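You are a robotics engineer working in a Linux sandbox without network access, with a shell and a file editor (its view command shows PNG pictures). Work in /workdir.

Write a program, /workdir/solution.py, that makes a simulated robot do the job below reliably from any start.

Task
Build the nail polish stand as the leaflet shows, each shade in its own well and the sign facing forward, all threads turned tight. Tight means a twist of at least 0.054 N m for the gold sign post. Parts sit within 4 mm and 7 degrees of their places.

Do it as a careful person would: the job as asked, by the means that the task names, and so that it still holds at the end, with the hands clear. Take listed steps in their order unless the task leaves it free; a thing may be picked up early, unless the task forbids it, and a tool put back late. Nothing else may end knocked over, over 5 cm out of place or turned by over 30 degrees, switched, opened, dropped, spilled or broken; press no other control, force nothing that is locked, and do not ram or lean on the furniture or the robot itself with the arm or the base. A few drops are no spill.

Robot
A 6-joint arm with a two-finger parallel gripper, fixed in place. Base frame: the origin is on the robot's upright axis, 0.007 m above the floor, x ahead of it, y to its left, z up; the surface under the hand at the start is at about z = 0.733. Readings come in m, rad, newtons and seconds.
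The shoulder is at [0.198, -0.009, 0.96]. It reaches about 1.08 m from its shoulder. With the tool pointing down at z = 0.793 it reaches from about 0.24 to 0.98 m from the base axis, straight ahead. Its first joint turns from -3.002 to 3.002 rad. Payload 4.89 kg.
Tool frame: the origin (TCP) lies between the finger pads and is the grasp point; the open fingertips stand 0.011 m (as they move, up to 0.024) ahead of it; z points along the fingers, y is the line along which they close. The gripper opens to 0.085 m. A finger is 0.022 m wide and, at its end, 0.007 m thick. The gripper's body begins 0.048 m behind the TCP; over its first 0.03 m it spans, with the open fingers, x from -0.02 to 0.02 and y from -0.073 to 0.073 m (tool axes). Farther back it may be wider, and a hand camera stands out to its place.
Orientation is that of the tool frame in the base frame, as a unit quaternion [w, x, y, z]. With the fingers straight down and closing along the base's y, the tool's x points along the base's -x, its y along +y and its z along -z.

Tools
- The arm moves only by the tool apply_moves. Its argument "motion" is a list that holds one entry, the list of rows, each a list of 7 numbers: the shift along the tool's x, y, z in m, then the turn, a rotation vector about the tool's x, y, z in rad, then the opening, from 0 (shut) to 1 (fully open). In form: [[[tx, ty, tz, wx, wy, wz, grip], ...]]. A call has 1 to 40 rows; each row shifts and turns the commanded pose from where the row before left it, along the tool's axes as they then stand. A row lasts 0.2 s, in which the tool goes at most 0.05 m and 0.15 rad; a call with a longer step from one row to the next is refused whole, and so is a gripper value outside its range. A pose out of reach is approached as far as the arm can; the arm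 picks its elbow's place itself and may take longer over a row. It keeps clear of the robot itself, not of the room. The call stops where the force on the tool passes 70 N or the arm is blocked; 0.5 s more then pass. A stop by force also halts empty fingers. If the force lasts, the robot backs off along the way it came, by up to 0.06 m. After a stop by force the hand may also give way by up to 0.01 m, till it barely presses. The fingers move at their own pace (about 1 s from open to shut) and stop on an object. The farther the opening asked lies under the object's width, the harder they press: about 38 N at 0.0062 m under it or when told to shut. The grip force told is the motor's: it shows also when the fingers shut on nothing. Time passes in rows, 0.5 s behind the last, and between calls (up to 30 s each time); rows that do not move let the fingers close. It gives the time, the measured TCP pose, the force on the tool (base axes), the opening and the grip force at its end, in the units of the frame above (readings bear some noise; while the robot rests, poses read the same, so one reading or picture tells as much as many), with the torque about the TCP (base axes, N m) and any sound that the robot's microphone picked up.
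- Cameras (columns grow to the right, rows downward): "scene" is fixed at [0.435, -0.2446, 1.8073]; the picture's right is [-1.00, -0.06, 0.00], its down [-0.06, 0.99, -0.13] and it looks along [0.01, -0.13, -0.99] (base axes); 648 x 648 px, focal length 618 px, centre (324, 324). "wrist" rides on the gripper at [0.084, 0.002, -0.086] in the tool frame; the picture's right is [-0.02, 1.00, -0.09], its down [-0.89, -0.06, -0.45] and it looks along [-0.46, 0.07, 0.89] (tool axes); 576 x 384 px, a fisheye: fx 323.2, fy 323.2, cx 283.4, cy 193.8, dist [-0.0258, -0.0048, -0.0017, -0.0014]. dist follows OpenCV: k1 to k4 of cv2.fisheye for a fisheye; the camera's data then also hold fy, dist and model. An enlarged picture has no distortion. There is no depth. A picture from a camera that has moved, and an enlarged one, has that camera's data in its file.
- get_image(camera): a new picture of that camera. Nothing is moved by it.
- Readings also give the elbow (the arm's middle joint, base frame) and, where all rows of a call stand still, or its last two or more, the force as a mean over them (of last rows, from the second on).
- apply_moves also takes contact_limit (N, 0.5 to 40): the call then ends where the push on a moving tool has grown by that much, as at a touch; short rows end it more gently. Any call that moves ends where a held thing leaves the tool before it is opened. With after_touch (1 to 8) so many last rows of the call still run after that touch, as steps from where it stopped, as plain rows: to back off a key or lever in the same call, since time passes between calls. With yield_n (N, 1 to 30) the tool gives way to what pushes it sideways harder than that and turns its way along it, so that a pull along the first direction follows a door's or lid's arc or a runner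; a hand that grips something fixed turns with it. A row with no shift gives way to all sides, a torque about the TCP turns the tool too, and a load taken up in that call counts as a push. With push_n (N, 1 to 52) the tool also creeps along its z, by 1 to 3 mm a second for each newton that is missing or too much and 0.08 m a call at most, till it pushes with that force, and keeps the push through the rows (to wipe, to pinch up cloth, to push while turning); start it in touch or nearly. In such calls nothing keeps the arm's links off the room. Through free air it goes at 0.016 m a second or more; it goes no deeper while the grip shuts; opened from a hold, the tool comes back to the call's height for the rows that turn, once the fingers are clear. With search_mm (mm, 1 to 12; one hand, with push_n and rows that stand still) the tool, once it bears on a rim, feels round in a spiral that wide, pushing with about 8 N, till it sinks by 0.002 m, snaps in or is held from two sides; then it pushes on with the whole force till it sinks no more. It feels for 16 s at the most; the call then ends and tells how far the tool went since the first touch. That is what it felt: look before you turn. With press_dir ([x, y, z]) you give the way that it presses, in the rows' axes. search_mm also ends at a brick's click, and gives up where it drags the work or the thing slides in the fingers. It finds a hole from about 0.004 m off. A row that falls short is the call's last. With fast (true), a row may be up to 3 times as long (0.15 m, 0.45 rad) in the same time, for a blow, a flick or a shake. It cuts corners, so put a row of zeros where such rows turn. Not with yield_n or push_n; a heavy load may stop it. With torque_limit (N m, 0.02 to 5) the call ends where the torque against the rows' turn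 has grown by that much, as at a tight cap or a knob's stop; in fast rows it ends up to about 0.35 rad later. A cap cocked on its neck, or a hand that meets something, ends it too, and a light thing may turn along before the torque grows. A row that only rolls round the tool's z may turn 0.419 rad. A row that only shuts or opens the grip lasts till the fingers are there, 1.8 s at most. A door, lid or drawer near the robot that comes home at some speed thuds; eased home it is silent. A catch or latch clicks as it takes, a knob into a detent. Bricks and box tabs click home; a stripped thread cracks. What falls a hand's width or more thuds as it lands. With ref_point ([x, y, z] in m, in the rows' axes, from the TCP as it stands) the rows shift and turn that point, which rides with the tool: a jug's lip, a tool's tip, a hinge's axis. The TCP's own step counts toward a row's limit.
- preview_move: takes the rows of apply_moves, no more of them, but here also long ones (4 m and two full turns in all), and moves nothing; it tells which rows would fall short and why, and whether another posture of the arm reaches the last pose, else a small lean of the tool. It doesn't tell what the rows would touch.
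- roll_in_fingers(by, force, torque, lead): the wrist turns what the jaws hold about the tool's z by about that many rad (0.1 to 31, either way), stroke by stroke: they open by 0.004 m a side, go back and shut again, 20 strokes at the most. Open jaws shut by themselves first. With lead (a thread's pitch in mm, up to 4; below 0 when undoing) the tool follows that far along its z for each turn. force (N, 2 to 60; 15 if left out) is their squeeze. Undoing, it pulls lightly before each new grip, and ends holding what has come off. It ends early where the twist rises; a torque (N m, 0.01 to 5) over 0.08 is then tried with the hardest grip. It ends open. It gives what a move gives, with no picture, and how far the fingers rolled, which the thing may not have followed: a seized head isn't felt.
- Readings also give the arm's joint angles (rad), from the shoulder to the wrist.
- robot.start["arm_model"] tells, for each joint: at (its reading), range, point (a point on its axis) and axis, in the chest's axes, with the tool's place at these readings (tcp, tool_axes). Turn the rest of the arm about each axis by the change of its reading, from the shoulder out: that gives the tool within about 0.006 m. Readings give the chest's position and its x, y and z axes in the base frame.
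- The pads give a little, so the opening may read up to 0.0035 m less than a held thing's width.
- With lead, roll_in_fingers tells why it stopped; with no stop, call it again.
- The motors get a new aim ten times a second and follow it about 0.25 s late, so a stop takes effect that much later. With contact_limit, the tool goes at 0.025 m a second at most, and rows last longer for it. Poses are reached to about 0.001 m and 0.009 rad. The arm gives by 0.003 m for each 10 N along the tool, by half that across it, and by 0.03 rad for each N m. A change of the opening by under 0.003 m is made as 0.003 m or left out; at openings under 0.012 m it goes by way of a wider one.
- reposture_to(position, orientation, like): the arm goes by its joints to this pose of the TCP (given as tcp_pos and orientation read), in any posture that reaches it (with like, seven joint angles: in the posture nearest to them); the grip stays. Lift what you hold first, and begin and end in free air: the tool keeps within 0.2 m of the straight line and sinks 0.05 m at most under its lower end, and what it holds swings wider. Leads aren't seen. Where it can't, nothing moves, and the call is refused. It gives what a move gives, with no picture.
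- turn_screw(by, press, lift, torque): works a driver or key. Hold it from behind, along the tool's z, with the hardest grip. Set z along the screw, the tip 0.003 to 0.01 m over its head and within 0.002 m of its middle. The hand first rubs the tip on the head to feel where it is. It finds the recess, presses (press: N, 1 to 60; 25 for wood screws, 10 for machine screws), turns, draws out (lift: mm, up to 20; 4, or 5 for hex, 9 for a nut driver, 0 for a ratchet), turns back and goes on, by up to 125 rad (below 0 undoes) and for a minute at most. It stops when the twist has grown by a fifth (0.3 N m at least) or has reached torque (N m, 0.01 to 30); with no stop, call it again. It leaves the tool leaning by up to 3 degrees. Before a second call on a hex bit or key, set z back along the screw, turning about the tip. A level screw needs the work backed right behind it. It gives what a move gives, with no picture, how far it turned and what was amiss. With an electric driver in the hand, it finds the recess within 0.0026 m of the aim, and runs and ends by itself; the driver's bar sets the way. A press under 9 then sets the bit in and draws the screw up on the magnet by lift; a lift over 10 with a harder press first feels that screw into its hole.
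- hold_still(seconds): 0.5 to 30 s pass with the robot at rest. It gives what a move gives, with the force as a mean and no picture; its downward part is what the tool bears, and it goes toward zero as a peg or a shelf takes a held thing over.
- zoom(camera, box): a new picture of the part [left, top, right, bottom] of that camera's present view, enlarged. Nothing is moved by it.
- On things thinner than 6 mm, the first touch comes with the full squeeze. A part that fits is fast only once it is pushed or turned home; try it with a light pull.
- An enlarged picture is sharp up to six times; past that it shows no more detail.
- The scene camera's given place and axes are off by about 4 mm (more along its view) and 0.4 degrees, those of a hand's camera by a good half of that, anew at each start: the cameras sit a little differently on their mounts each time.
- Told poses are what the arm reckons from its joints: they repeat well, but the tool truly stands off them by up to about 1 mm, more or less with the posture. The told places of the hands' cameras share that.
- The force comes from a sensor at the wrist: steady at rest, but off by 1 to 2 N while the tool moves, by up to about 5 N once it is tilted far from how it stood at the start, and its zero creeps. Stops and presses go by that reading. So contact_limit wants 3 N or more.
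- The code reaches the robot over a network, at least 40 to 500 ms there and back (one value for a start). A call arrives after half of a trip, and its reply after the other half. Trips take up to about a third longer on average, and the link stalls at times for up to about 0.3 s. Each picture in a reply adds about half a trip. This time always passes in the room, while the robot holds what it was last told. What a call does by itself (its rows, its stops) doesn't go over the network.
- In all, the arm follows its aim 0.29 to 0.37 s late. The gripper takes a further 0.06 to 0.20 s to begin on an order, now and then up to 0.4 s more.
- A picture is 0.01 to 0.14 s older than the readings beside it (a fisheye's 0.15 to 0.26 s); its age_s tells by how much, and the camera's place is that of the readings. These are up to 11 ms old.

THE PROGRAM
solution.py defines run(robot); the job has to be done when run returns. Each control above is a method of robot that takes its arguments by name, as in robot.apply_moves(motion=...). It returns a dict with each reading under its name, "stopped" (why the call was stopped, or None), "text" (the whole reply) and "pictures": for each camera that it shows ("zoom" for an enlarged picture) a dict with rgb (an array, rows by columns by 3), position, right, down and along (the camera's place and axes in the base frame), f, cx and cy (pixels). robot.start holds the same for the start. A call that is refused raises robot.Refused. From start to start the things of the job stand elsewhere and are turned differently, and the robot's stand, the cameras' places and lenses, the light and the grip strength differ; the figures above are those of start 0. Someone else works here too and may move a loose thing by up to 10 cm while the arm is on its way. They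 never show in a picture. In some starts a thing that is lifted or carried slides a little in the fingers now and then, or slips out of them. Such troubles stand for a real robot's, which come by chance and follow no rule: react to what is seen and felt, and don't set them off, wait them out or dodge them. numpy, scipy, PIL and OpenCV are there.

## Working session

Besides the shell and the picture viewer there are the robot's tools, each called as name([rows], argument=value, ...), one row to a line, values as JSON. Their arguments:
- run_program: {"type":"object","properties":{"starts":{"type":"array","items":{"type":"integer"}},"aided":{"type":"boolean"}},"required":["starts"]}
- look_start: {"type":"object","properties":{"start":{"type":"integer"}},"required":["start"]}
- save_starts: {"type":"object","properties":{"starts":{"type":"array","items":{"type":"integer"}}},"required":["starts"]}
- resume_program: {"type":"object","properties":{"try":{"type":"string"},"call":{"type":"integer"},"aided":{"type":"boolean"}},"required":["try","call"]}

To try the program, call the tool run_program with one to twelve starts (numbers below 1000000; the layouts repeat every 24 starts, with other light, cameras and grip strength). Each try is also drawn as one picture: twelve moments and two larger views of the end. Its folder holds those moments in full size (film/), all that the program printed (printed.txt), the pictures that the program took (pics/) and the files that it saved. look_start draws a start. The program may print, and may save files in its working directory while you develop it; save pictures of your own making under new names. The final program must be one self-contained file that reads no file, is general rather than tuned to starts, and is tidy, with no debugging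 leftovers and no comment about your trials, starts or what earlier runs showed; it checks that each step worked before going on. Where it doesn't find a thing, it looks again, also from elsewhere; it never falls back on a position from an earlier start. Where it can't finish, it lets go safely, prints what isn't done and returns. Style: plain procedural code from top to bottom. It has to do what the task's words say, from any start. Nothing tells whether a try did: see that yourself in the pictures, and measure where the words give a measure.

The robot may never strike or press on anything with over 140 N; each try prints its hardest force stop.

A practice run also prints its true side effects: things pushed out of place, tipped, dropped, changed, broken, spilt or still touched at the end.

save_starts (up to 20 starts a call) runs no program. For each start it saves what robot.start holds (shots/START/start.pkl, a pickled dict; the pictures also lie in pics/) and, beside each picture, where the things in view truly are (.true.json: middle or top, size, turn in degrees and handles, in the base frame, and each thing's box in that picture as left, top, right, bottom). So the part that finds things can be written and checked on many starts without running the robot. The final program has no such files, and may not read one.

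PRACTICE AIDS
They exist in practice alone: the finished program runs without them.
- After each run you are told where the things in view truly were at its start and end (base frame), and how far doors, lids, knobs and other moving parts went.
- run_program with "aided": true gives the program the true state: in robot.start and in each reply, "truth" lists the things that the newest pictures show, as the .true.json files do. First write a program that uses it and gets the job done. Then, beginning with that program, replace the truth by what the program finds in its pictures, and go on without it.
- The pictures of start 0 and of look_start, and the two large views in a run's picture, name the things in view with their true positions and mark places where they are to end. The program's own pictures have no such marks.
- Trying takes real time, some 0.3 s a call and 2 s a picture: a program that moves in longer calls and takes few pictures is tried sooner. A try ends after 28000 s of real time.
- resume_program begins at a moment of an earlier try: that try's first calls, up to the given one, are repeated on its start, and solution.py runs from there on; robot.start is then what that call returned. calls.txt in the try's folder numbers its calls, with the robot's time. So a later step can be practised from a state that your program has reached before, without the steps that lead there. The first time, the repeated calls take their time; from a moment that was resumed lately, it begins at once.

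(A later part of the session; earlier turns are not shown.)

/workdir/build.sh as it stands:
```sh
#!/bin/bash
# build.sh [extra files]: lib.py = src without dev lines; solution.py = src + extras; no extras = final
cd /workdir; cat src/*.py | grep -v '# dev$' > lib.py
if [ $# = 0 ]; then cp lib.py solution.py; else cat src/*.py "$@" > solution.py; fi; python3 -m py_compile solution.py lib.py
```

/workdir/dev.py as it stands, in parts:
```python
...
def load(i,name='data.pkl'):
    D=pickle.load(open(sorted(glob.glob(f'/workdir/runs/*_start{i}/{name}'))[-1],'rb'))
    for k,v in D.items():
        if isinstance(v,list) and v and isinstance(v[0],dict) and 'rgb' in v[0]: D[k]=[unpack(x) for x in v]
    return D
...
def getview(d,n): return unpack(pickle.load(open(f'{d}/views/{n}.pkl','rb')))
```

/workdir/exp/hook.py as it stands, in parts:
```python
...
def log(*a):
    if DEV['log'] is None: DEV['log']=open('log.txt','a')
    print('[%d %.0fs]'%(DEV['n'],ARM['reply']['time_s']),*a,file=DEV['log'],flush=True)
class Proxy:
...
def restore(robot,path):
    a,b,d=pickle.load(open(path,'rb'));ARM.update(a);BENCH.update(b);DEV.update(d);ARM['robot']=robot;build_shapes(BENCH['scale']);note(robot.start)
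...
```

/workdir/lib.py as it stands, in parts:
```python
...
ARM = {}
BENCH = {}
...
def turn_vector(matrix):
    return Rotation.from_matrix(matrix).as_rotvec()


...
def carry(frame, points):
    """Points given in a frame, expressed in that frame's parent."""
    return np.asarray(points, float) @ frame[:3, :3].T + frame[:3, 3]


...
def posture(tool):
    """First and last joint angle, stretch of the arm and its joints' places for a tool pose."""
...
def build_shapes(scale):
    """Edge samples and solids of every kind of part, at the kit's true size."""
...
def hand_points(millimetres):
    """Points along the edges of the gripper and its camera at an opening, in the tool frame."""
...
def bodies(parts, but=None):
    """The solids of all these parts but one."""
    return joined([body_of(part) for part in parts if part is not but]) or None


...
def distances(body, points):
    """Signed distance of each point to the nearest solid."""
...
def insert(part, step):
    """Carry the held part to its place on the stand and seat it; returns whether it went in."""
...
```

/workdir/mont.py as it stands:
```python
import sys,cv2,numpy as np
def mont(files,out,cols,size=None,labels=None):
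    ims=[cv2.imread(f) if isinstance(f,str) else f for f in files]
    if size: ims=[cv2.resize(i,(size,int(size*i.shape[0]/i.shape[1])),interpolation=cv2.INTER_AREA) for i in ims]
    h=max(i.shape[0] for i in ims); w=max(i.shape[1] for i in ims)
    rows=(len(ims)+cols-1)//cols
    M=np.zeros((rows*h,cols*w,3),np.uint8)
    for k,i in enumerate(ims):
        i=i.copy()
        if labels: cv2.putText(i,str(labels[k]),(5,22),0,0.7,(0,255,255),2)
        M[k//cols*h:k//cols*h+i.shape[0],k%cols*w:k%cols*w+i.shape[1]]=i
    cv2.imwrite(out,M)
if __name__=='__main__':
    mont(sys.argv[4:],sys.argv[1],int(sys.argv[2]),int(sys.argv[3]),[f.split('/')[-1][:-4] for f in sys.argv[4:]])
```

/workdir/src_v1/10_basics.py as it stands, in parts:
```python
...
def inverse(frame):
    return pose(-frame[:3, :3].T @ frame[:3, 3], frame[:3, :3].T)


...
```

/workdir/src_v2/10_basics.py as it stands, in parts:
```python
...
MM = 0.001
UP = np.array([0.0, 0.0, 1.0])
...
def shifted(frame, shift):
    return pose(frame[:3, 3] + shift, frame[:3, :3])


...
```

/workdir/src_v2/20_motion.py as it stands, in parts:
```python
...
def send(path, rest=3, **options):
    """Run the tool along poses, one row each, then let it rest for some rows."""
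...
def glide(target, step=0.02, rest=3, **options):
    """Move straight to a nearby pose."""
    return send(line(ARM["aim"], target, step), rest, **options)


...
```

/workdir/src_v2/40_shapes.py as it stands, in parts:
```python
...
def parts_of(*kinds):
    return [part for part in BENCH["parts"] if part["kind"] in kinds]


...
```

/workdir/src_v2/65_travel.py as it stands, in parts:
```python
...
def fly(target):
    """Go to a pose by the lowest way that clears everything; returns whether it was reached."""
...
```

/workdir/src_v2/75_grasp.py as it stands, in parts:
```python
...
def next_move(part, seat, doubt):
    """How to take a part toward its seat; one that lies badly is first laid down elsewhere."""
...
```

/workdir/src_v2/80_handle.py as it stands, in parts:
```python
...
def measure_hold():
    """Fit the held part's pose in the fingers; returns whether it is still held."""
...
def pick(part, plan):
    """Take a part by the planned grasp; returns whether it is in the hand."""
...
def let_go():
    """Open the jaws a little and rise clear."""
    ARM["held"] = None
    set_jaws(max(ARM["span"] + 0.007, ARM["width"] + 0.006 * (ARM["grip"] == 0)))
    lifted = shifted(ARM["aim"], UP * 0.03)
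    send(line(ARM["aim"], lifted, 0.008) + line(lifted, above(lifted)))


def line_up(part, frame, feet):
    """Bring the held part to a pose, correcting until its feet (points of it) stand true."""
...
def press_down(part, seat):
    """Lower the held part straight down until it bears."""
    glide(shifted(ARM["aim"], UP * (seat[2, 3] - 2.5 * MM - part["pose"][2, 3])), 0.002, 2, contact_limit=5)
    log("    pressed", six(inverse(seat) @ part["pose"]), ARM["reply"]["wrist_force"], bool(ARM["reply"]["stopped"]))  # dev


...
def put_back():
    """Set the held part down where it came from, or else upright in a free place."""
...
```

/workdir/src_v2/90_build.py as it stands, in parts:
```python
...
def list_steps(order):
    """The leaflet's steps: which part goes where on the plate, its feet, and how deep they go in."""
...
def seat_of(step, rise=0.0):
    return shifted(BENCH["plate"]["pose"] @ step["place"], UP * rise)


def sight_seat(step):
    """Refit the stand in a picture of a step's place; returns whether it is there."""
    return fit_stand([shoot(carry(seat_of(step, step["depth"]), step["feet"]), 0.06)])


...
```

```bash
cd /workdir && cat exp/hook.py sm.py lg sv.py; ls runs | tail; awk 'NR>=1' runs/020_start4/log.txt | sed -n '/STEP left side 0/,/STEP right side/p' | head -90
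```

```text
# ---- dev only
import pickle, time, os, glob, traceback, copy
np.set_printoptions(suppress=True,linewidth=200,precision=4)
T0=time.time();DEV=dict(n=0,nv=0,log=None)
def log(*a):
    if DEV['log'] is None: DEV['log']=open('log.txt','a')
    print('[%d %.0fs]'%(DEV['n'],ARM['reply']['time_s']),*a,file=DEV['log'],flush=True)
class Proxy:
    def __init__(s,r): s.r=r;s.start=r.start;s.Refused=r.Refused
    def __getattr__(s,k):
        f=getattr(s.r,k)
        def g(**kw):
            DEV['n']+=1;r=f(**kw)
            if k not in('zoom','get_image','preview_move') and ((r['stopped'] and not ('contact_limit' in kw or 'torque_limit' in kw)) or 'sound' in r['text'] or 'hear' in r['text'] or 'reach' in r['text'] or k!='apply_moves' or 'search_mm' in kw):
                log(k,{a:b for a,b in kw.items() if a!='motion'},'|'.join(l for l in r['text'].split('\n') if not l.startswith(('time_s','tcp_pos','orient','joint','elbow','chest','grasp_f'))))
            return r
        return g
def pack(v):
    v=dict(v);v['rgb']=cv2.imencode('.jpg',v['rgb'].astype(np.uint8),[cv2.IMWRITE_JPEG_QUALITY,98,cv2.IMWRITE_JPEG_SAMPLING_FACTOR,cv2.IMWRITE_JPEG_SAMPLING_FACTOR_444])[1];return v
def state(): return ({k:v for k,v in ARM.items() if k!='robot'},{k:v for k,v in BENCH.items() if k not in('edges','solids')})
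def save(tag):
    log('SAVE',tag,'real %.0f cpu %.0f'%(time.time()-T0,time.process_time()));pickle.dump(state()+(dict(DEV,log=None),),open('state_%d.pkl'%DEV['n'],'wb'))
def restore(robot,path):
    a,b,d=pickle.load(open(path,'rb'));ARM.update(a);BENCH.update(b);DEV.update(d);ARM['robot']=robot;build_shapes(BENCH['scale']);note(robot.start)
_sw=shoot_window
def shoot_window(m,h):
    v=_sw(m,h);os.makedirs('views',exist_ok=True)
    pickle.dump(dict(pack(v),parts=copy.deepcopy(BENCH.get('parts')),scale=BENCH['scale']),open('views/%d.pkl'%DEV['n'],'wb'));v['n']=DEV['n'];return v
def loc(p): return (carry(inverse(BENCH['plate']['pose']),p['pose'][:3,3])*1000).round(1)
def six(F): return np.r_[(F[:3,3]*1000).round(2),(turn_vector(F[:3,:3])*1000).round(1)]
def dev_steps(steps): return steps
def dev_seated(part,step): pass
# sm.py start... : anomalies and statistics of the latest log
import sys,re,glob,numpy as np,collections
for a in sys.argv[1:]:
    d=a if '/' in a else sorted(glob.glob(f'/workdir/runs/*_start{a}'))[-1];L=open(d+'/log.txt').read().split('\n');print('=====',d)
    S=collections.defaultdict(list);kind=lab='';tries=0
    def vec(l): return np.array(re.findall(r'\[([^\]]*)\]',l)[1].split(),float)
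    for l in L:
        w=l.split()[2:];show=False
        if not l.startswith('['): 
            if l.strip(): print(l)
            continue
        if w[0]=='STEP':
            m=re.match(r'.*STEP (.*?) (\d+) \[.*total ([\d.]+)',l);lab=m[1];kind=lab.split()[-1];show=m[2]!='0' or float(m[3])>.8;tries=0
        elif w[0]=='glance':
            i=[k for k,x in enumerate(w) if x.isdigit()][0];q=float(w[i+1]);v=vec(l);S['glance'].append(q);show=q<.66 or np.abs(v[:3]).max()>1.6 or np.abs(v[3:]).max()>25
        elif w[0]=='hold':
            q=float(w[2]);v=vec(l);S['hold'].append(q);show=q<.68 or np.abs(v[:3]).max()>1.6 or np.abs(v[3:]).max()>35
        elif w[0]=='stand':
            q=float(w[2]);v=vec(l);S['stand'].append(q);show=q<.7 or np.abs(v[:3]).max()>1.6 or abs(v[5])>20
        elif w[0]=='gaps':
            v=vec(l);tries+=1;show=v.max()>(5.5 if kind=='post' else 2.5) or tries>1
            if not show: S['gap '+kind].append(v.mean())
        elif w[0]=='spot': print('  ',' '.join(w[1:]),end=';' if w[1]!='sign' and not lab else '\n')
        elif w[0]=='twist': S['twist'].append('%.2f%s'%(float(w[2]),'' if w[3]=='True' else 'x'))
        elif w[0]=='SAVE': end=l
        elif w[0]=='roll_in_fingers': S['twist'].append('R'+re.search(r'rolled: ([\d.]+)',l)[1][:4])
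        elif w[0] in('found','named'): show=bool(lab)
        elif w[0]=='apply_moves': l=l[:12]+'|'.join(l.split('|')[3:]).replace('; the commanded pose is now the measured one','');show=True
        elif w[0] not in('miss','pressed','shut','plate','leaflet','below') and lab: show=True
        if show: print(re.sub(r' +',' ',l.replace('; the commanded pose is now the measured one',''))[:170],'' if w[0]=='STEP' else '<'+lab)
    print(' '.join(S.pop('twist',[])),'|','; '.join('%s %.2f/%.2f'%(k,np.min(v),np.median(v)) for k,v in S.items()),end)
#!/bin/bash
cat $(ls -d /workdir/runs/*_start$1 /workdir/runs/*_start$1_* 2>/dev/null | sort | tail -1)/log.txt
# sv.py start_or_dir first last [cols size overlay]
from dev import *
import lib
a=sys.argv;d=a[1] if '/' in a[1] else last(a[1])
ns=sorted(int(os.path.basename(f)[:-4]) for f in glob.glob(d+'/views/*.pkl'))
ns=[int(x) for x in a[2].split(',')] if ',' in a[2] else [n for n in ns if int(a[2])<=n<=int(a[3])]
ims=[]
for n in ns:
    v=getview(d,n);lib.build_shapes(v['scale']);ims.append(draw(v,[p for p in v['parts'] if p['kind']!='mat']) if len(a)>6 else bgr(v))
mont(ims,'tmp/a.png',int(a[4]) if len(a)>4 else 4,int(a[5]) if len(a)>5 else 400,ns)
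013_start0
014_start0
015_start0
016_start0
017_start0
018_start0
019_start0
019_start4
020_start0
020_start4
[146 541s] STEP left side 0 [229.   88.  -15.7] True cost 0.15 total 0.49 spare 0.016 
[148 549s]   glance side 148 0.87 [-0.02  0.73  0.   -0.    0.   -1.3 ]
[150 554s]   glance side 150 0.9 [-0.1  -0.22 -0.    0.    0.    1.6 ]
[151 556s]   shut 0.0061 0.005680538393722607 [-0.2, -0.3, 0.7]
[153 560s]   hold 153 0.89 [-0.2  -0.27 -0.12 -0.5  -2.9  -1.7 ] 0.0061
[156 570s]   hold 156 0.87 [-0.33 -0.02  0.   -0.   11.6  -0.6 ] 0.0061
[157 570s]   stand 157 0.92 [-0.41  0.61 -0.09 -0.   -0.    1.3 ]
[159 572s]   hold 159 0.79 [ 0.43  0.01 -0.3  -0.8  26.4   0.9 ] 0.0061
[160 572s]   stand 160 0.91 [ 0.06  0.03 -0.09 -0.   -0.   -0.8 ]
[161 575s]     miss [0.58 0.82 0.39 0.82]
[162 576s]     miss [-0.21 -0.01 -0.39 -0.01]
[163 578s]     pressed [-0.06  0.03 10.96  1.5   4.9  -0.4 ] [-0.4, -0.3, 0.8] True
[164 578s]   hold 164 0.82 [-0.03  0.03  0.11 -0.3   3.1  -0.2 ] 0.0061
[164 578s]     gaps [11.  10.8]
[166 580s]   hold 166 0.79 [ 0.06 -0.01 -0.01  0.1  -1.1  -0.  ] 0.0061
[167 580s]   stand 167 0.91 [-0.1   0.39 -0.12 -0.   -0.   -0.5 ]
[168 582s]     miss [-0.01  0.44  0.02  0.44]
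[169 584s]     pressed [-0.08 -0.45 10.78 -0.5   5.1   0.4 ] [-0.2, -0.9, 0.1] True
[170 584s]   hold 170 0.86 [-0.01  0.01 -0.   -0.2   0.6  -0.2 ] 0.0061
[170 584s]     gaps [10.8 10.8]
[172 586s]   hold 172 0.83 [-0.02 -0.    0.03 -0.1   1.6  -0.1 ] 0.0061
[173 586s]   stand 173 0.91 [ 0.01 -0.21 -0.05 -0.   -0.    0.4 ]
[174 588s]     miss [-0.01 -0.95 -0.04 -0.95]
[175 590s]     miss [ 0.01 -1.05 -0.02 -1.05]
[176 592s]     miss [0.08 0.48 0.05 0.48]
[177 594s]     pressed [-0.41 -1.14 10.66  6.2   0.4  -0.1 ] [-0.1, -0.8, 0.9] True
[178 594s]   hold 178 0.87 [-0.02  0.01  0.02  0.1  -0.3  -0.4 ] 0.0061
[178 594s]     gaps [10.  10.7]
[180 596s]   hold 180 0.81 [-0.01 -0.1   0.06 -4.    0.4  -0.9 ] 0.0061
[181 596s]   stand 181 0.91 [ 0.16  0.34 -0.14 -0.   -0.   -0.8 ]
[182 598s]     miss [-0.44  0.4  -0.1   0.4 ]
[183 599s]     miss [-0.34  0.4  -0.15  0.4 ]
[184 601s]     pressed [-0.26  1.08 10.85  2.4  -3.3   1.9 ] [-0.2, -0.2, 0.7] True
[185 601s]   hold 185 0.83 [-0.08 -0.02  0.06 -0.7   1.4  -0.2 ] 0.0061
[185 601s]     gaps [10.6 10.8]
[187 604s]   hold 187 0.82 [-0.03 -0.03  0.03 -0.5   0.7   0.2 ] 0.0061
[188 604s]   stand 188 0.86 [-0.05  0.15  0.36  0.    0.    4.8 ]
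[189 606s]     miss [0.31 0.16 0.04 0.16]
[190 607s]     pressed [  1.27  -0.7   13.55 -13.8   -3.2   -2.7 ] [-0.3, -0.6, 0.5] True
[191 607s]   hold 191 0.82 [ 0.01  0.03 -0.01 -1.6   0.4  -1.2 ] 0.0061
[191 607s]     gaps [14.2 12.9]
[193 609s]   hold 193 0.83 [ 0.01 -0.02  0.04 -0.6   0.4   0.1 ] 0.0061
[194 609s]   stand 194 0.9 [-0.1  -0.57 -0.22 -0.   -0.   -5.2 ]
[195 611s]     miss [-0.29 -0.36  0.18 -0.36]
[196 613s]     pressed [-0.98 -0.01  9.97  9.    4.7   4.6 ] [0.1, -0.2, 0.6] True
[197 613s]   hold 197 0.87 [ -0.53  -0.06   0.37   0.9  -24.6   -0.7 ] 0.0061
[197 613s]     gaps [ 8.  11.3]
[199 615s]   hold 199 0.89 [ 0.08 -0.01 -0.06 -1.   -4.6   0.  ] 0.0061
[200 615s]   stand 200 0.91 [-0.38  0.58 -0.21 -0.   -0.   -1.2 ]
[201 617s]     miss [0.48 0.16 0.39 0.16]
[202 619s]     pressed [-0.3   1.65 11.59  1.8  -0.4  -0.9 ] [-0.4, -0.4, 1.1] True
[203 619s]   hold 203 0.88 [-0.13 -0.01  0.03  0.3   4.3   0.3 ] 0.0061
[203 619s]     gaps [11.9 11.6]
[205 620s]   hold 205 0.83 [ 0.56  0.05 -0.41  1.3  22.5   0.9 ] 0.0061
[206 620s]   stand 206 0.91 [ 0.03 -0.19  0.14  0.    0.    2.3 ]
[207 622s]     miss [-0.35  0.5   0.03  0.5 ]
[208 624s]     miss [-0.35  0.5   0.03  0.5 ]
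[209 626s]     pressed [ 1.15 -1.93 13.93 -9.5   0.2   2.4 ] [0.3, -0.4, 0.4] True
[210 626s]   hold 210 0.87 [ 0.05  0.06  0.01 -1.2   1.2  -0.5 ] 0.0061
[210 626s]     gaps [14.6 13.5]
[212 627s]   hold 212 0.82 [-0.01 -0.02  0.03 -0.5   0.4   0.1 ] 0.0061
[213 627s]   stand 213 0.91 [ 0.12  0.36 -0.09 -0.   -0.   -2.  ]
[214 629s]     miss [ 0.16 -0.38 -0.05 -0.38]
[215 631s]     pressed [-1.51  1.05 10.77  3.3   0.7  -2.2 ] [-0.3, -0.7, 0.8] True
[216 631s]   hold 216 0.83 [-0.03 -0.    0.04  1.7   0.6  -0.5 ] 0.0061
[216 631s]     gaps [10.5 10.8]
[218 634s]   hold 218 0.83 [ 0.    0.01 -0.01 -0.2   0.3   0.3 ] 0.0061
[219 634s]   stand 219 0.91 [-0.65 -0.25  0.08  0.   -0.   -2.8 ]
[220 635s]     miss [0.09 0.55 0.02 0.55]
[221 637s]     miss [0.08 0.65 0.01 0.65]
[222 639s]     miss [-0.22 -0.12 -0.27 -0.12]
[223 640s]     pressed [ 1.9   1.1  13.96 -9.   -1.5  -0.8 ] [-0.1, -0.2, 0.1] True
[224 640s]   hold 224 0.87 [ 0.04  0.   -0.03 -0.8  -1.5   0.1 ] 0.0061
[224 640s]     gaps [14.5 13.7]
[228 652s]   hold 228 0.89 [ -0.2   -0.06   0.24   2.6  -35.9    0.7 ] 0.0061
[230 657s]     pressed [-0.26 -1.03 -0.14 -5.7  -4.4  -3.8 ] [-0.2, -0.5, 1.0] True
[232 663s] FIND AGAIN side [229.4  87.7 -15.3]
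[243 691s]   below [0.85, 0.85]
[243 691s] STEP left side 1 [230.8  87.6 -15.3] True cost 0.23 total 0.52 spare 0.016 
[245 696s]   glance side 245 0.92 [-0.16  0.23 -0.   -0.    0.   -0.6 ]
[247 701s]   glance side 247 0.9 [ 0.45  0.21 -0.    0.    0.    0.1 ]
[248 703s]   shut 0.0061 0.005680538393722607 [-0.5, -0.3, 0.5]
[250 707s]   hold 250 0.88 [ 0.02  0.03 -0.08 -6.6   0.    0.9 ] 0.0061
[253 717s]   hold 253 0.89 [-0.32 -0.05  0.09 -2.1   9.7   0.1 ] 0.0061
[254 717s]   stand 254 0.92 [-0.08 -0.45  0.09  0.   -0.    0.9 ]
[256 719s]   hold 256 0.89 [-0.15 -0.02  0.07  0.1   4.7  -0.3 ] 0.0061
[257 719s]   stand 257 0.91 [ 0.01  0.35 -0.03 -0.   -0.   -0.9 ]
[258 722s]     miss [-0.39  0.6  -0.33  0.6 ]
[259 723s]     miss [0.39 0.12 0.46 0.12]
[260 725s]     pressed [ 0.11  1.06 11.3   4.9  -0.9   0.7 ] [-0.3, -0.6, -0.2] True
```

```bash
cd /workdir && ls runs/020_start4 | head -40 | tr '\n' ' '; sed -n '160,192p' runs/020_start4/calls.txt | cut -c1-250; sed -n '/STEP left side 1/,/STEP front rail/p' runs/020_start4/log.txt | grep -E 'STEP|pressed|gaps'
```

```text
calls.txt film film.png log.txt pics printed.txt solution.py state_112.pkl state_146.pkl state_363.pkl state_382.pkl state_404.pkl state_438.pkl state_457.pkl state_476.pkl state_495.pkl state_515.pkl state_534.pkl state_553.pkl state_572.pkl state_591.pkl state_610.pkl state_630.pkl state_650.pkl state_670.pkl state_689.pkl state_757.pkl state_76.pkl views 160 572.4 s zoom
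161 574.6 s apply_moves
162 576.2 s apply_moves
163 578.1 s apply_moves
164 578.2 s zoom
165 580.4 s apply_moves
166 580.6 s zoom
167 580.7 s zoom
168 582.4 s apply_moves
169 584.2 s apply_moves
170 584.3 s zoom
171 586.5 s apply_moves
172 586.6 s zoom
173 586.8 s zoom
174 588.5 s apply_moves
175 590.1 s apply_moves
176 591.7 s apply_moves
177 593.5 s apply_moves
178 593.6 s zoom
179 595.9 s apply_moves
180 596.0 s zoom
181 596.2 s zoom
182 597.9 s apply_moves
183 599.4 s apply_moves
184 601.2 s apply_moves
185 601.3 s zoom
186 603.6 s apply_moves
187 603.7 s zoom
188 603.8 s zoom
189 605.5 s apply_moves
190 607.1 s apply_moves
191 607.2 s zoom
192 608.9 s apply_moves
[243 691s] STEP left side 1 [230.8  87.6 -15.3] True cost 0.23 total 0.52 spare 0.016 
[260 725s]     pressed [ 0.11  1.06 11.3   4.9  -0.9   0.7 ] [-0.3, -0.6, -0.2] True
[261 725s]     gaps [11.  11.4]
[266 731s]     pressed [ 0.11 -0.13 10.97  4.7   0.1   0.7 ] [0.1, -0.1, 0.3] True
[267 731s]     gaps [10.5 10.8]
[273 739s]     pressed [-0.63 -0.81 10.84  2.1   1.3   0.6 ] [0.0, -0.3, 0.5] True
[274 739s]     gaps [10.7 10.8]
[279 745s]     pressed [-0.39  1.16 10.83 -0.3   1.4   1.3 ] [-0.2, -0.6, 0.7] True
[280 745s]     gaps [ 9.4 11.7]
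[285 751s]     pressed [ 0.19  0.19 11.19 -0.4  -1.8  -1.6 ] [1.2, -0.3, 0.4] True
[286 751s]     gaps [11.4 10.9]
[293 760s]     pressed [-0.97 -0.69 10.95  0.3  -1.1   3.9 ] [-0.3, 0.0, 0.4] True
[294 760s]     gaps [ 9.3 11.5]
[300 768s]     pressed [-0.04  1.45 11.7   0.1   3.3  -0.9 ] [0.1, -0.1, 0.7] True
[301 768s]     gaps [11.5 11.6]
[307 776s]     pressed [ 0.58 -1.68 10.06 -4.4   0.3  -2.  ] [-0.2, -0.2, -1.0] True
[308 776s]     gaps [10.3  9.9]
[315 785s]     pressed [-1.43  0.85 10.56  7.3  -5.1  -3.1 ] [-0.8, -0.7, 0.5] True
[316 785s]     gaps [ 8.6 11.6]
[322 793s]     pressed [ 1.85  1.31 13.07 -3.6   2.8   0.5 ] [-0.1, 0.0, 0.8] True
[323 793s]     gaps [13.  12.7]
[329 810s]     pressed [-0.46 -0.19 -0.22 -3.3   7.1   6.7 ] [-0.4, 0.2, 0.7] True
[342 844s] STEP left side 2 [229.8  87.5 -15.1] True cost 0.19 total 0.45 spare 0.016 
[359 879s]     pressed [  0.25  -0.6    0.54 -10.1    4.1   -3.5 ] [0.7, -0.7, 0.7] True
[360 879s]     gaps [1.3 0. ]
[363 885s] STEP right side 0 [223.3  54.  -15.3] True cost 0.00 total 0.03 spare 0.016 
[378 918s]     pressed [-0.15 -0.36  0.3  -2.7   2.6   2.4 ] [0.3, -0.5, 0.5] True
[379 918s]     gaps [ 0.4 -0.1]
[382 924s] STEP front rail 0 [264.2  -1.6 -15.3] True cost 0.15 total 0.28 spare 0.016 
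```

```bash
cd /workdir && cat dev.py | head -60; sed -i "s/if p\['kind'\]!='mat'/if p['kind'] not in('mat','leaflet')/" sv.py && python3 sv.py runs/020_start4 160,164,191,197 0 2 576
```

```text
import numpy as np, time, os, sys, pickle, cv2, json, glob
from scipy.spatial.transform import Rotation as Rot
np.set_printoptions(suppress=True,linewidth=200,precision=4)
def Rq(q): return Rot.from_quat([q[1],q[2],q[3],q[0]]).as_matrix()
def down(yaw,pitch=0): return Rot.from_euler('z',yaw).as_matrix()@np.diag([-1.,1,-1])@Rot.from_euler('y',pitch).as_matrix()
S={}
def rows(robot,rw,**k):
    r=robot.apply_moves(motion=[[[float(x) for x in q] for q in rw]],**k);S['r']=r;return r
def go(robot,p,R,g=1,still=2,**k):
    p0=np.array(S['r']['tcp_pos']);R0=Rq(S['r']['orientation'])
    w=Rot.from_matrix(R0.T@R).as_rotvec();d=np.array(p)-p0
    n=int(max(1,np.ceil(np.linalg.norm(d)/.045),np.ceil(np.linalg.norm(w)/.14)))
    rw=[[*((R0@Rot.from_rotvec(w*i/n).as_matrix()).T@d/n),*(w/n),g] for i in range(n)]+[[0]*6+[g]]*still
    return rows(robot,rw,**k)
def err(tag,p,R):
    r=S['r'];print(tag,r['time_s'],np.round((np.array(r['tcp_pos'])-p)*1000,2),np.round(Rot.from_matrix(Rq(r['orientation'])@R.T).as_rotvec()*1000,0),r['joint angles'],r['stopped'])
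def truth(i):
    s={}
    for cam in ('scene','wrist'):
        for t in json.load(open(f'/workdir/shots/{i}/pics/000_{cam}.true.json'))['things']:
            s[(t['name'],tuple(t['centre']))]=t
    return list(s.values())
def unpack(v):
    import lib
    v=dict(v);v['rgb']=cv2.imdecode(v['rgb'],1).astype(np.float32)
    if 'hand' not in v: v['hand']=lib.placed(lib.gripper_solids(v['width']),v['tool'])
    return v
def load(i,name='data.pkl'):
    D=pickle.load(open(sorted(glob.glob(f'/workdir/runs/*_start{i}/{name}'))[-1],'rb'))
    for k,v in D.items():
        if isinstance(v,list) and v and isinstance(v[0],dict) and 'rgb' in v[0]: D[k]=[unpack(x) for x in v]
    return D
def bgr(v): return np.ascontiguousarray(np.clip(v['rgb'],0,255).astype(np.uint8)[...,::-1])
from mont import mont
def draw(v,parts,others=None,z=1,crop=None):
    import lib
    im=cv2.resize(bgr(v),None,fx=z,fy=z,interpolation=cv2.INTER_CUBIC)
    for p in parts:
        e=lib.visible_edges(p,v,others)
        for q,o in zip(e['pixels'],e['outline']):
            cv2.circle(im,tuple(int(round(((a+.5)*z-.5)*16)) for a in q),12,(0,255,255) if o else (0,0,255),-1,cv2.LINE_AA,4)
    return im
def calib(D,verbose=False):
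    import lib
    from lib import ARM,BENCH,MM
    ARM['lens']=np.eye(4);ARM['mount']=D['mount'];lib.build_shapes(.965)
    plate=dict(kind='plate',pose=D['F'].copy())
    q=lib.fit(plate,D['cal'],[.05,.05,.02,0,0,.2],[.03,.02,.012])
    q2=0;lib.fit_lens([plate],D['cal'],[.012,.008,.004,.002,.0015])
    for k,V in D.items():
        if isinstance(V,list):
            for v in V:
                if v['tool'] is not None: v['pose']=v['told']@ARM['lens']
    if verbose: print('q %.2f %.2f'%(q,q2),'scale %.4f'%BENCH['scale'],plate['pose'][:3,3],'lens',(ARM['lens'][:3,3]*1000).round(2),(lib.turn_vector(ARM['lens'][:3,:3])*1000).round(1))
    return plate
def bp(v,u,w,z):
    d=v['pose'][:3,:3]@[(u-v['centre'][0])/v['f'],(w-v['centre'][1])/v['f'],1];return v['pose'][:3,3]+d*(z-v['pose'][2,3])/d[2]
STARTS=[0,1,2,4,9,10,15,16,17,20,22,23]
def fake(D):
    import lib,types
```

View /workdir/tmp/a.png

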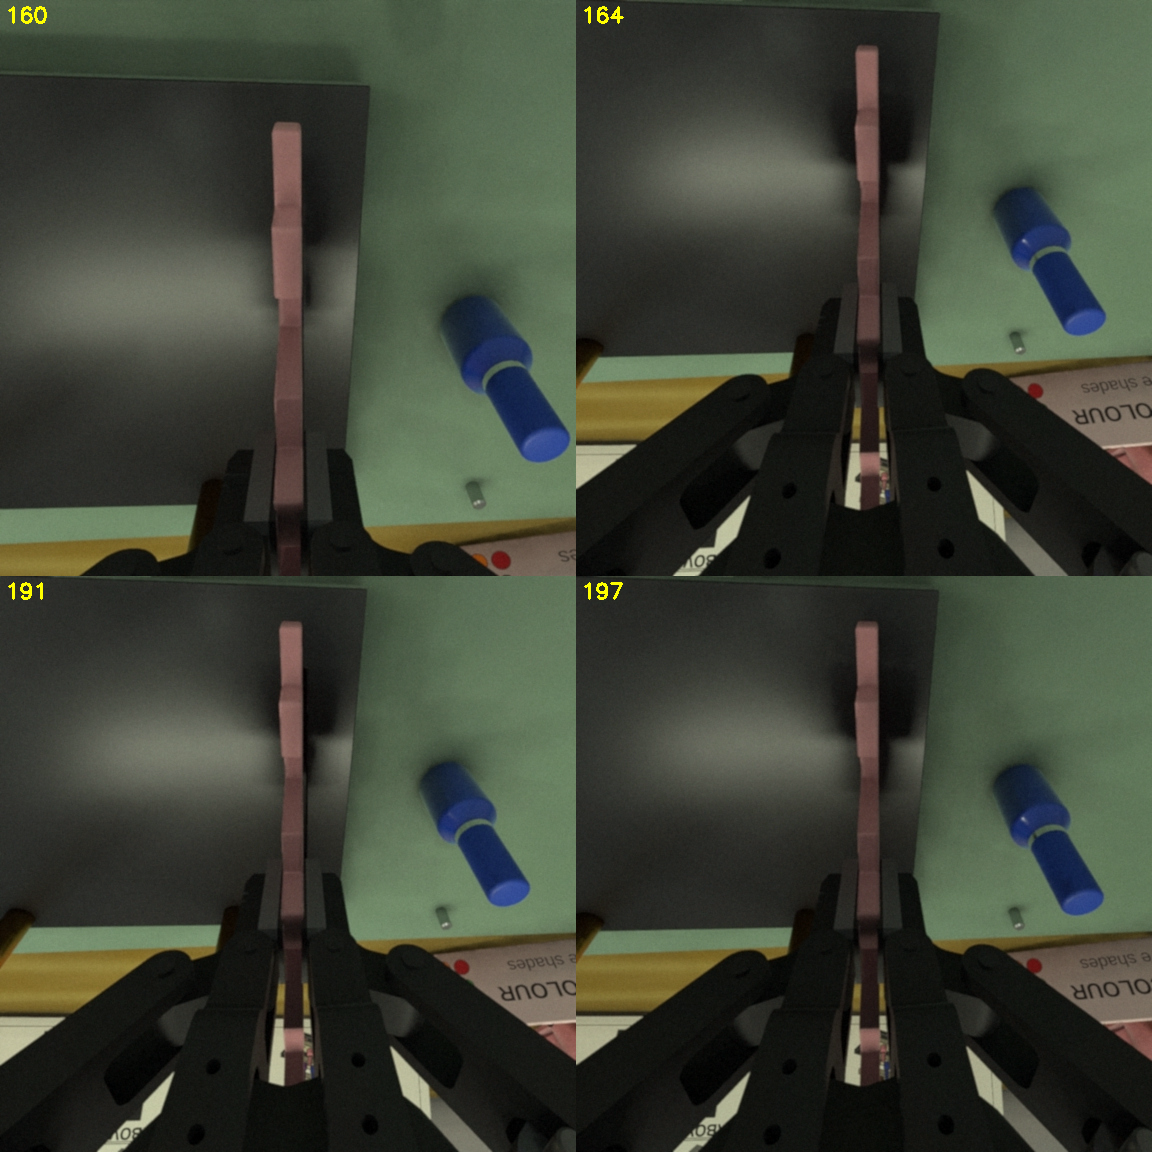

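```bash
cd /workdir && ls runs/020_start4/film; python3 -c "
import cv2,glob
for f in sorted(glob.glob('runs/020_start4/film/*'))[:3]: print(f,cv2.imread(f).shape)"
```

```text
00_0s.png
01_55s.png
02_86s.png
03_136s.png
04_200s.png
05_372s.png
06_522s.png
07_723s.png
08_897s.png
09_1236s.png
10_1447s.png
11_1675s.png
runs/020_start4/film/00_0s.png (400, 640, 3)
runs/020_start4/film/01_55s.png (400, 640, 3)
runs/020_start4/film/02_86s.png (400, 640, 3)
```

```bash
cd /workdir && export OMP_NUM_THREADS=1 OPENBLAS_NUM_THREADS=1 && sed -n 60,100p dev.py && cat > tmp/u1.py <<'E'
import sys;sys.path.insert(0,'/workdir')
from dev import *
import lib
from lib import *
d='runs/020_start4'
a,b,_=pickle.load(open(d+'/state_146.pkl','rb'));ARM.update(a);BENCH.update(b);build_shapes(BENCH['scale'])
def six(F): return np.r_[(F[:3,3]*1000).round(2),(turn_vector(F[:3,:3])*1000).round(1)]
print(BENCH['scale'])
for n in (164,191,210,224,261,323,360,379):
    v=getview(d,n);P=[p for p in v['parts'] if p['kind']=='plate'][0]['pose'];T=inverse(P)@v['tool']
    posts=[p for p in v['parts'] if p['kind']=='post']
    h=carry(v['tool'],hand_points(6));ds=distances(bodies(posts),h)
    j=posture(v['tool'])
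    print(n,T[:3,3]*1000,T[:3,0].round(2),T[:3,2].round(2),'room',ds.min()*1000,hand_points(6)[ds.argmin()]*1000,{k:round(x,2) for k,x in j.items() if k!='places'})
im=cv2.imread(d+'/film/07_723s.png');cv2.imwrite('tmp/a.png',cv2.resize(im,None,fx=2,fy=2,interpolation=cv2.INTER_CUBIC))
E
python3 tmp/u1.py
```

```text
    import lib,types
    lib.wake(types.SimpleNamespace(start=D['start']))
def loadcal(i):
    import lib
    D=load(i);known,lib.ARM['lens'],s=pickle.load(open(f'/workdir/data/cal{i}.pkl','rb'));lib.build_shapes(s);lib.ARM['mount']=D['mount']
    for k in ('survey','cal','leaf'):
        for v in D[k]: v['pose']=v['told']@lib.ARM['lens']
    lib.BENCH['mat']=known[0]['pose'];return D,known
def crops(part,V,n=4,side=400,parts=None,pad=20):
    import lib
    out=[];pts=lib.carry(part['pose'],lib.BENCH['edges'][part['kind']][:,0])
    for v in sorted(V,key=lambda v:-lib.project(v,pts)[1].mean())[:n]:
        px,ok=lib.project(v,pts)
        if not ok.any(): out.append(np.zeros((side,side,3),np.uint8));continue
        lo,hi=px[ok].min(0),px[ok].max(0);h=(hi-lo).max()/2+pad;c=(lo+hi)/2;z=side/2/h
        im=cv2.warpAffine(bgr(v),np.array([[z,0,side/2-z*c[0]],[0,z,side/2-z*c[1]]]),(side,side),flags=cv2.INTER_CUBIC)
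        for p in parts or [part]:
            e=lib.visible_edges(p,v)
            for q,o in zip(e['pixels'],e['outline']): cv2.circle(im,tuple(int(a*16) for a in (q-c)*z+side/2),12,(0,255,255) if o else (0,0,255),-1,cv2.LINE_AA,4)
        out.append(im)
    return out
def last(i): return sorted(glob.glob(f'/workdir/runs/*_start{i}')+glob.glob(f'/workdir/runs/*_start{i}_*'))[-1]
def getview(d,n): return unpack(pickle.load(open(f'{d}/views/{n}.pkl','rb')))
0.9965856831092292
164 [-97.6492  -2.5441  62.0569] [-0.   -0.98 -0.18] [-0.    0.18 -0.98] room 34.50095427856447 [-55. -19. -85.] {'waist': np.float64(-1.16), 'radius': 0.59, 'skew': np.float64(0.1), 'roll': np.float64(0.55), 'stretch': 0.6}
191 [-96.9419  -2.6996  64.7563] [-0.   -0.98 -0.18] [ 0.01  0.18 -0.98] room 34.25222516441201 [-55. -19. -85.] {'waist': np.float64(-1.16), 'radius': 0.6, 'skew': np.float64(0.1), 'roll': np.float64(0.55), 'stretch': 0.6}
210 [-96.9305  -4.2045  65.2734] [ 0.   -0.98 -0.18] [ 0.01  0.18 -0.98] room 35.62820944949437 [-55. -19. -85.] {'waist': np.float64(-1.16), 'radius': 0.6, 'skew': np.float64(0.1), 'roll': np.float64(0.55), 'stretch': 0.6}
224 [-96.0268  -1.0532  65.3929] [ 0.   -0.98 -0.18] [ 0.01  0.18 -0.98] room 32.784487838929955 [-55. -19. -85.] {'waist': np.float64(-1.16), 'radius': 0.6, 'skew': np.float64(0.11), 'roll': np.float64(0.56), 'stretch': 0.6}
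261 [-97.8934  -3.3105  63.6374] [ 0.   -0.99 -0.16] [ 0.01  0.16 -0.99] room 34.20464936075237 [-55. -19. -85.] {'waist': np.float64(-1.16), 'radius': 0.6, 'skew': np.float64(0.1), 'roll': np.float64(0.56), 'stretch': 0.61}
323 [-96.2347  -2.4239  65.2809] [-0.   -0.99 -0.16] [ 0.01  0.16 -0.99] room 32.05632649407367 [-55. -19. -85.] {'waist': np.float64(-1.17), 'radius': 0.6, 'skew': np.float64(0.09), 'roll': np.float64(0.56), 'stretch': 0.61}
360 [-97.4341  -4.0159  53.1492] [-0.   -0.99 -0.15] [ 0.    0.15 -0.99] room 33.46318065323715 [-55. -19. -85.] {'waist': np.float64(-1.17), 'radius': 0.6, 'skew': np.float64(0.09), 'roll': np.float64(0.56), 'stretch': 0.61}
379 [97.7217 -3.0215 51.626 ] [ 0. -1. -0.] [ 0.  0. -1.] room 21.13825420078258 [ -55.    19.  -104.5] {'waist': np.float64(-1.53), 'radius': 0.51, 'skew': np.float64(0.0), 'roll': np.float64(0.2), 'stretch': 0.5}
```

View /workdir/tmp/a.png

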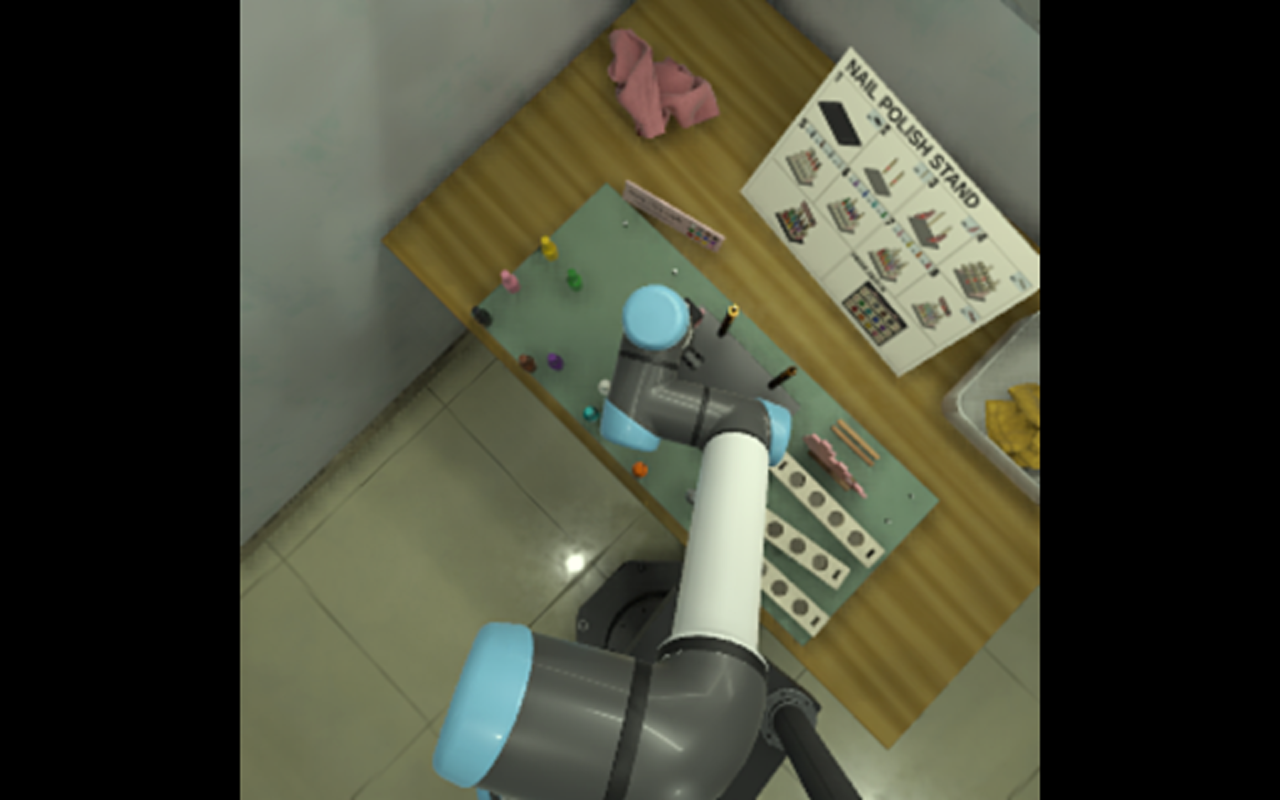

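```bash
cd /workdir && for s in 0 4; do awk '/STEP/{printf "\n%s %s: ",$4,$5} /gaps/{$1=$2=$3="";printf "%s",$0}' runs/020_start$s/log.txt | grep -v 'left side.*10' | tr '\n' ';' | tr -s ' '; echo; done; sed -n '/STEP left side 2/,/STEP middle rail/p' runs/020_start4/log.txt | cut -c1-110| tr -s ' '; grep -l search_mm runs/*/log.txt runs/*/solution.py | head -3;  grep -h search_mm runs/*/log.txt | cut -c1-600 | head -5
```

```text
;left post: [3.5];right post: [4.];left side: [0.4 0.4];right side: [0.2 0.4];front rail: [0.7 0.4];middle rail: [ 0.1 -0.3];back rail: ;back rail: [-0.3 -0.5];white bottle: [-1.8];grey bottle: [-1.4];brown bottle: [-1.6];black bottle: [-1.7];green bottle: [-1.4];teal bottle: [-1.4];blue bottle: [-1.4];purple bottle: [-1.6];red bottle: [-2.];orange bottle: [-1.7];yellow bottle: [-2.1];pink bottle: [-2.];sign 0: [ 0.2 -0.2];
;left post: [3.6];right post: [3.9];left side: [1.3 0. ];right side: [ 0.4 -0.1];front rail: [0.6 0.2];middle rail: ;middle rail: [0.2 0.1];back rail: [-0.2 -0. ];white bottle: [-0.8];grey bottle: [-0.8];brown bottle: [-7.];black bottle: [-1.3];green bottle: [-0.6];teal bottle: [-0.6];blue bottle: [-0.6];purple bottle: [-0.7];red bottle: [-1.3];orange bottle: [-1.];yellow bottle: [-0.8];pink bottle: [-0.7];sign 0: [0.8 0.8];sign 1: [0.5 0.9];
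[342 844s] STEP left side 2 [229.8 87.5 -15.1] True cost 0.19 total 0.45 spare 0.016 
[344 848s] glance side 344 0.87 [ 0.07 0.3 -0. -0. 0. -0.3 ]
[346 854s] glance side 346 0.9 [-0.07 0.18 -0. 0. 0. 0.3 ]
[347 856s] shut 0.0061 0.005680538393722607 [-0.1, 0.2, 0.6]
[349 859s] hold 349 0.88 [-0.02 -0.23 -0.07 -1. -1.3 0.5 ] 0.0061
[352 869s] hold 352 0.88 [-0.27 -0.08 0.08 -5. 7.9 -2.7 ] 0.0061
[353 869s] stand 353 0.92 [ 0.15 -0.3 0.16 0. 0. 2.3 ]
[355 872s] hold 355 0.89 [-0.23 -0.03 0.15 -1. 6.9 0.2 ] 0.0061
[356 872s] stand 356 0.91 [-0.05 0.31 -0. -0. -0. -1.3 ]
[357 875s] miss [0.52 1.08 0.16 1.08]
[358 876s] miss [-0.16 0.26 -0.51 0.26]
[359 879s] pressed [ 0.25 -0.6 0.54 -10.1 4.1 -3.5 ] [0.7, -0.7, 0.7] True
[360 879s] hold 360 0.86 [-0.05 -0.06 0. 1. 2.8 0.1 ] 0.0061
[360 879s] gaps [1.3 0. ]
[363 885s] stand 363 0.89 [ 0.48 0.32 0.13 0. -0. -5.6 ]
[363 885s] glance side 363 0.85 [ 0. -0.63 -0.2 4.1 3.9 3.8 ]
[363 885s] SAVE step real 1040 cpu 59
[363 885s] STEP right side 0 [223.3 54. -15.3] True cost 0.00 total 0.03 spare 0.016 
[365 892s] glance side 365 0.89 [0.14 0.37 0. 0. 0. 0.5 ]
[367 897s] glance side 367 0.89 [ 0.06 0.32 -0. 0. 0. -0.3 ]
[368 900s] shut 0.0061 0.005680538393722607 [0.4, -0.6, 0.5]
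[370 903s] hold 370 0.89 [-0.03 -0.16 -0.38 0.4 -7.8 -1.2 ] 0.0061
[372 910s] hold 372 0.87 [-0.12 -0.1 0.08 -2. 11.9 1.3 ] 0.0061
[373 910s] stand 373 0.88 [ 0.34 -0.55 0.24 0. -0. -2.1 ]
[375 912s] hold 375 0.89 [-0.08 -0.04 0.06 -1.7 2.7 -0.6 ] 0.0061
[376 912s] stand 376 0.88 [-0.62 -0.33 0.03 0. 0. 3.5 ]
[377 915s] miss [0.03 0.24 0.27 0.24]
[378 918s] pressed [-0.15 -0.36 0.3 -2.7 2.6 2.4 ] [0.3, -0.5, 0.5] True
[379 918s] hold 379 0.86 [-0.09 -0.07 0.1 0.9 2.3 -0.9 ] 0.0061
[379 918s] gaps [ 0.4 -0.1]
[382 924s] stand 382 0.83 [ 0.35 0.39 0.18 0. -0. -1.6 ]
[382 924s] glance side 382 0.92 [-0.29 -0.51 0.15 -1.5 1.3 5.2 ]
[382 924s] SAVE step real 1088 cpu 60
[382 924s] STEP front rail 0 [264.2 -1.6 -15.3] True cost 0.15 total 0.28 spare 0.016 
[384 930s] glance rail 384 0.96 [-0.56 0.08 0. 0. -0. 0.4 ]
[386 935s] glance rail 386 0.94 [-0.3 0.01 0. 0. -0. 0.5 ]
[387 937s] shut 0.04 0.03966411018774732 [1.2, 0.2, 0.5]
[389 941s] hold 389 0.96 [ 0.36 0.27 0.23 -1. -1.4 0.4 ] 0.04
[392 953s] hold 392 0.96 [ 0.01 -0.1 0.13 0.7 -0.7 0.3 ] 0.04
[393 953s] stand 393 0.85 [ 0.2 0.08 -0.08 -0. -0. 0.8 ]
[395 956s] hold 395 0.96 [ 0.04 0.01 -0.05 0.2 0.3 0.2 ] 0.04
[396 956s] stand 396 0.82 [-0.2 0.08 -0.08 0. -0. 0.3 ]
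[397 958s] miss [ 0.68 -0.52 0.68 -0.36]
[398 960s] miss [ 0.68 -0.52 0.68 -0.36]
[399 962s] miss [-0.57 0.28 -0.57 0.45]
[400 965s] pressed [ 0.78 -0.47 0.33 0.5 0. -0.7 ] [0.0, -0.1, 1.1] True
[401 965s] hold 401 0.95 [ 0.01 0.04 -0.08 0.3 0.9 0.2 ] 0.04
[401 965s] gaps [0.6 0.2]
[404 970s] stand 404 0.91 [ 0.43 -0.07 -0.04 0. -0. -0.5 ]
[404 970s] glance rail 404 0.96 [ 0.51 -0.44 0.53 -1. 4. -1. ]
[404 970s] SAVE step real 1144 cpu 61
[404 970s] STEP middle rail 0 [252.8 -81.4 -15.1] True cost 0.15 total 0.44 spare 0.009 
runs/012_start0/solution.py
runs/012_start17/solution.py
runs/013_start0/solution.py
```

```bash
cd /workdir && cat ed.py && cat exp/e4.py && cat > exp/e5.py <<'E'

def run(robot):
    robot=Proxy(robot);restore(robot,'/workdir/runs/020_start4/state_76.pkl')
    steps=list_steps(BENCH['order']);step=steps[2]
    plan=min((next_move(p,seat_of(step),0) for p in parts_of('side')),key=lambda e:e['total']);part=plan['part']
    pick(part,plan);depth=step['depth'];h0=ARM['hold'].copy()
    fly(seat_of(step,depth+0.045)@inverse(ARM['hold']));sight_seat(step)
    glide(seat_of(step,depth+0.012)@inverse(ARM['hold']))
    for off in ((0,0),(0,2),(2,0),(-2,-2),(1.5,-3),(-1.5,1.5)):
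        sight_seat(step)
        line_up(part,shifted(seat_of(step,depth+2.5*MM),seat_of(step)[:3,:2]@off*MM),step['feet'])
        press_down(part,seat_of(step))
        if part['pose'][2,3]>seat_of(step)[2,3]+0.004:
            ARM['trust']=0
            send([],2,push_n=8,search_mm=4,press_dir=(-ARM['tool'][2,:3]).tolist())
            log('SEARCH',off,six(inverse(seat_of(step))@part['pose']),ARM['reply']['wrist_force'])
            send([],3);log('  after',six(inverse(seat_of(step))@part['pose']),ARM['reply']['wrist_force'])
        measure_hold();log('  total hold change',six(ARM['hold']@inverse(h0)),six(inverse(seat_of(step))@part['pose']))
        glide(shifted(ARM['aim'],UP*(depth+6*MM-(part['pose'][2,3]-seat_of(step)[2,3]))),0.004)
        measure_hold()
    put_back();let_go()
E
./build.sh exp/hook.py exp/e5.py
```

```text
import os,glob;os.chdir('/workdir')
def sub(a,b):
    hits=[p for p in sorted(glob.glob('src/*.py')) if a in open(p).read()]
    assert len(hits)==1 and open(hits[0]).read().count(a)==1,(hits,a)
    s=open(hits[0]).read();open(hits[0],'w').write(s.replace(a,b))
def fn(name,text):
    import re
    for p in sorted(glob.glob('src/*.py')):
        s=open(p).read();m=re.search(r'^def %s\(.*?(?=\n\n\n|\n*\Z)'%name,s,re.S|re.M)
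        if m: open(p,'w').write(s[:m.start()]+text.strip('\n')+s[m.end():]);return
    raise KeyError(name)
def dev_seated(part,step):
    if step['label'] in('left side','front rail','sign') and ARM['tool'][2,2]<-.995:
        a=ARM['aim'];r=send([],15,push_n=25);log('PUSH',six(inverse(seat_of(step))@part['pose']),r['text'].replace('\n','|'))
        glide(shifted(a,UP*.002),.002);measure_hold();log('AFTER',six(inverse(seat_of(step))@part['pose']),ARM['reply']['wrist_force'])
        glide(shifted(ARM['aim'],UP*.003),.002);measure_hold();log('PULL',six(inverse(seat_of(step))@part['pose']),ARM['reply']['wrist_force'])
        press_down(part,seat_of(step))
```

resume_program(try="020_start4", call=76)

```text
start 4: the program ran to its end; ended at 325 s after 69 calls; force stops 0; side effects: none; picture: runs/021_start4/film.png
truly, at the start (base frame, m): pink stepped side middle [0.081, -0.527, 0.811], turned -97.0 degrees; pink stepped side middle [0.071, -0.56, 0.811], turned -106.0 degrees; cream bottle rail middle [0.057, -0.32, 0.769], turned -4.0 degrees; cream bottle rail middle [0.074, -0.388, 0.769], turned 2.0 degrees; cream bottle rail middle [0.05, -0.465, 0.769], turned -8.0 degrees; red nail polish middle [0.415, -0.372, 0.796], turned -91.0 degrees; orange nail polish middle [0.326, -0.328, 0.796], turned 89.0 degrees; yellow nail polish middle [0.674, -0.523, 0.796], turned -4.0 degrees; pink nail polish middle [0.689, -0.439, 0.796], turned 85.0 degrees; green nail polish middle [0.607, -0.507, 0.796], turned 45.0 degrees; teal nail polish middle [0.445, -0.35, 0.796], turned 105.0 degrees; blue nail polish middle [0.478, -0.527, 0.796], turned -115.0 degrees; purple nail polish middle [0.545, -0.38, 0.796], turned -109.0 degrees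; white nail polish middle [0.452, -0.399, 0.796], turned 63.0 degrees; grey nail polish middle [0.232, -0.347, 0.796], turned 98.0 degrees; brown nail polish middle [0.579, -0.351, 0.796], turned -40.0 degrees
truly, at the end (base frame, m): pink stepped side middle [0.081, -0.527, 0.811], turned -97.0 degrees; pink stepped side middle [0.071, -0.56, 0.811], turned -107.0 degrees; cream bottle rail middle [0.057, -0.32, 0.769], turned -4.0 degrees; cream bottle rail middle [0.074, -0.388, 0.769], turned 2.0 degrees; cream bottle rail middle [0.05, -0.465, 0.769], turned -8.0 degrees; red nail polish middle [0.415, -0.372, 0.796], turned -91.0 degrees; orange nail polish middle [0.326, -0.328, 0.796], turned 89.0 degrees; yellow nail polish middle [0.674, -0.523, 0.796], turned -4.0 degrees; pink nail polish middle [0.689, -0.439, 0.796], turned 85.0 degrees; green nail polish middle [0.607, -0.507, 0.796], turned 45.0 degrees; teal nail polish middle [0.445, -0.35, 0.796], turned 105.0 degrees; blue nail polish middle [0.478, -0.527, 0.796], turned -115.0 degrees; purple nail polish middle [0.545, -0.38, 0.796], turned -109.0 degrees; white nail polish middle [0.452, -0.399, 0.796], turned 63.0 degrees; grey nail polish middle [0.232, -0.347, 0.796], turned 98.0 degrees; brown nail polish middle [0.579, -0.351, 0.796], turned -40.0 degrees
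```

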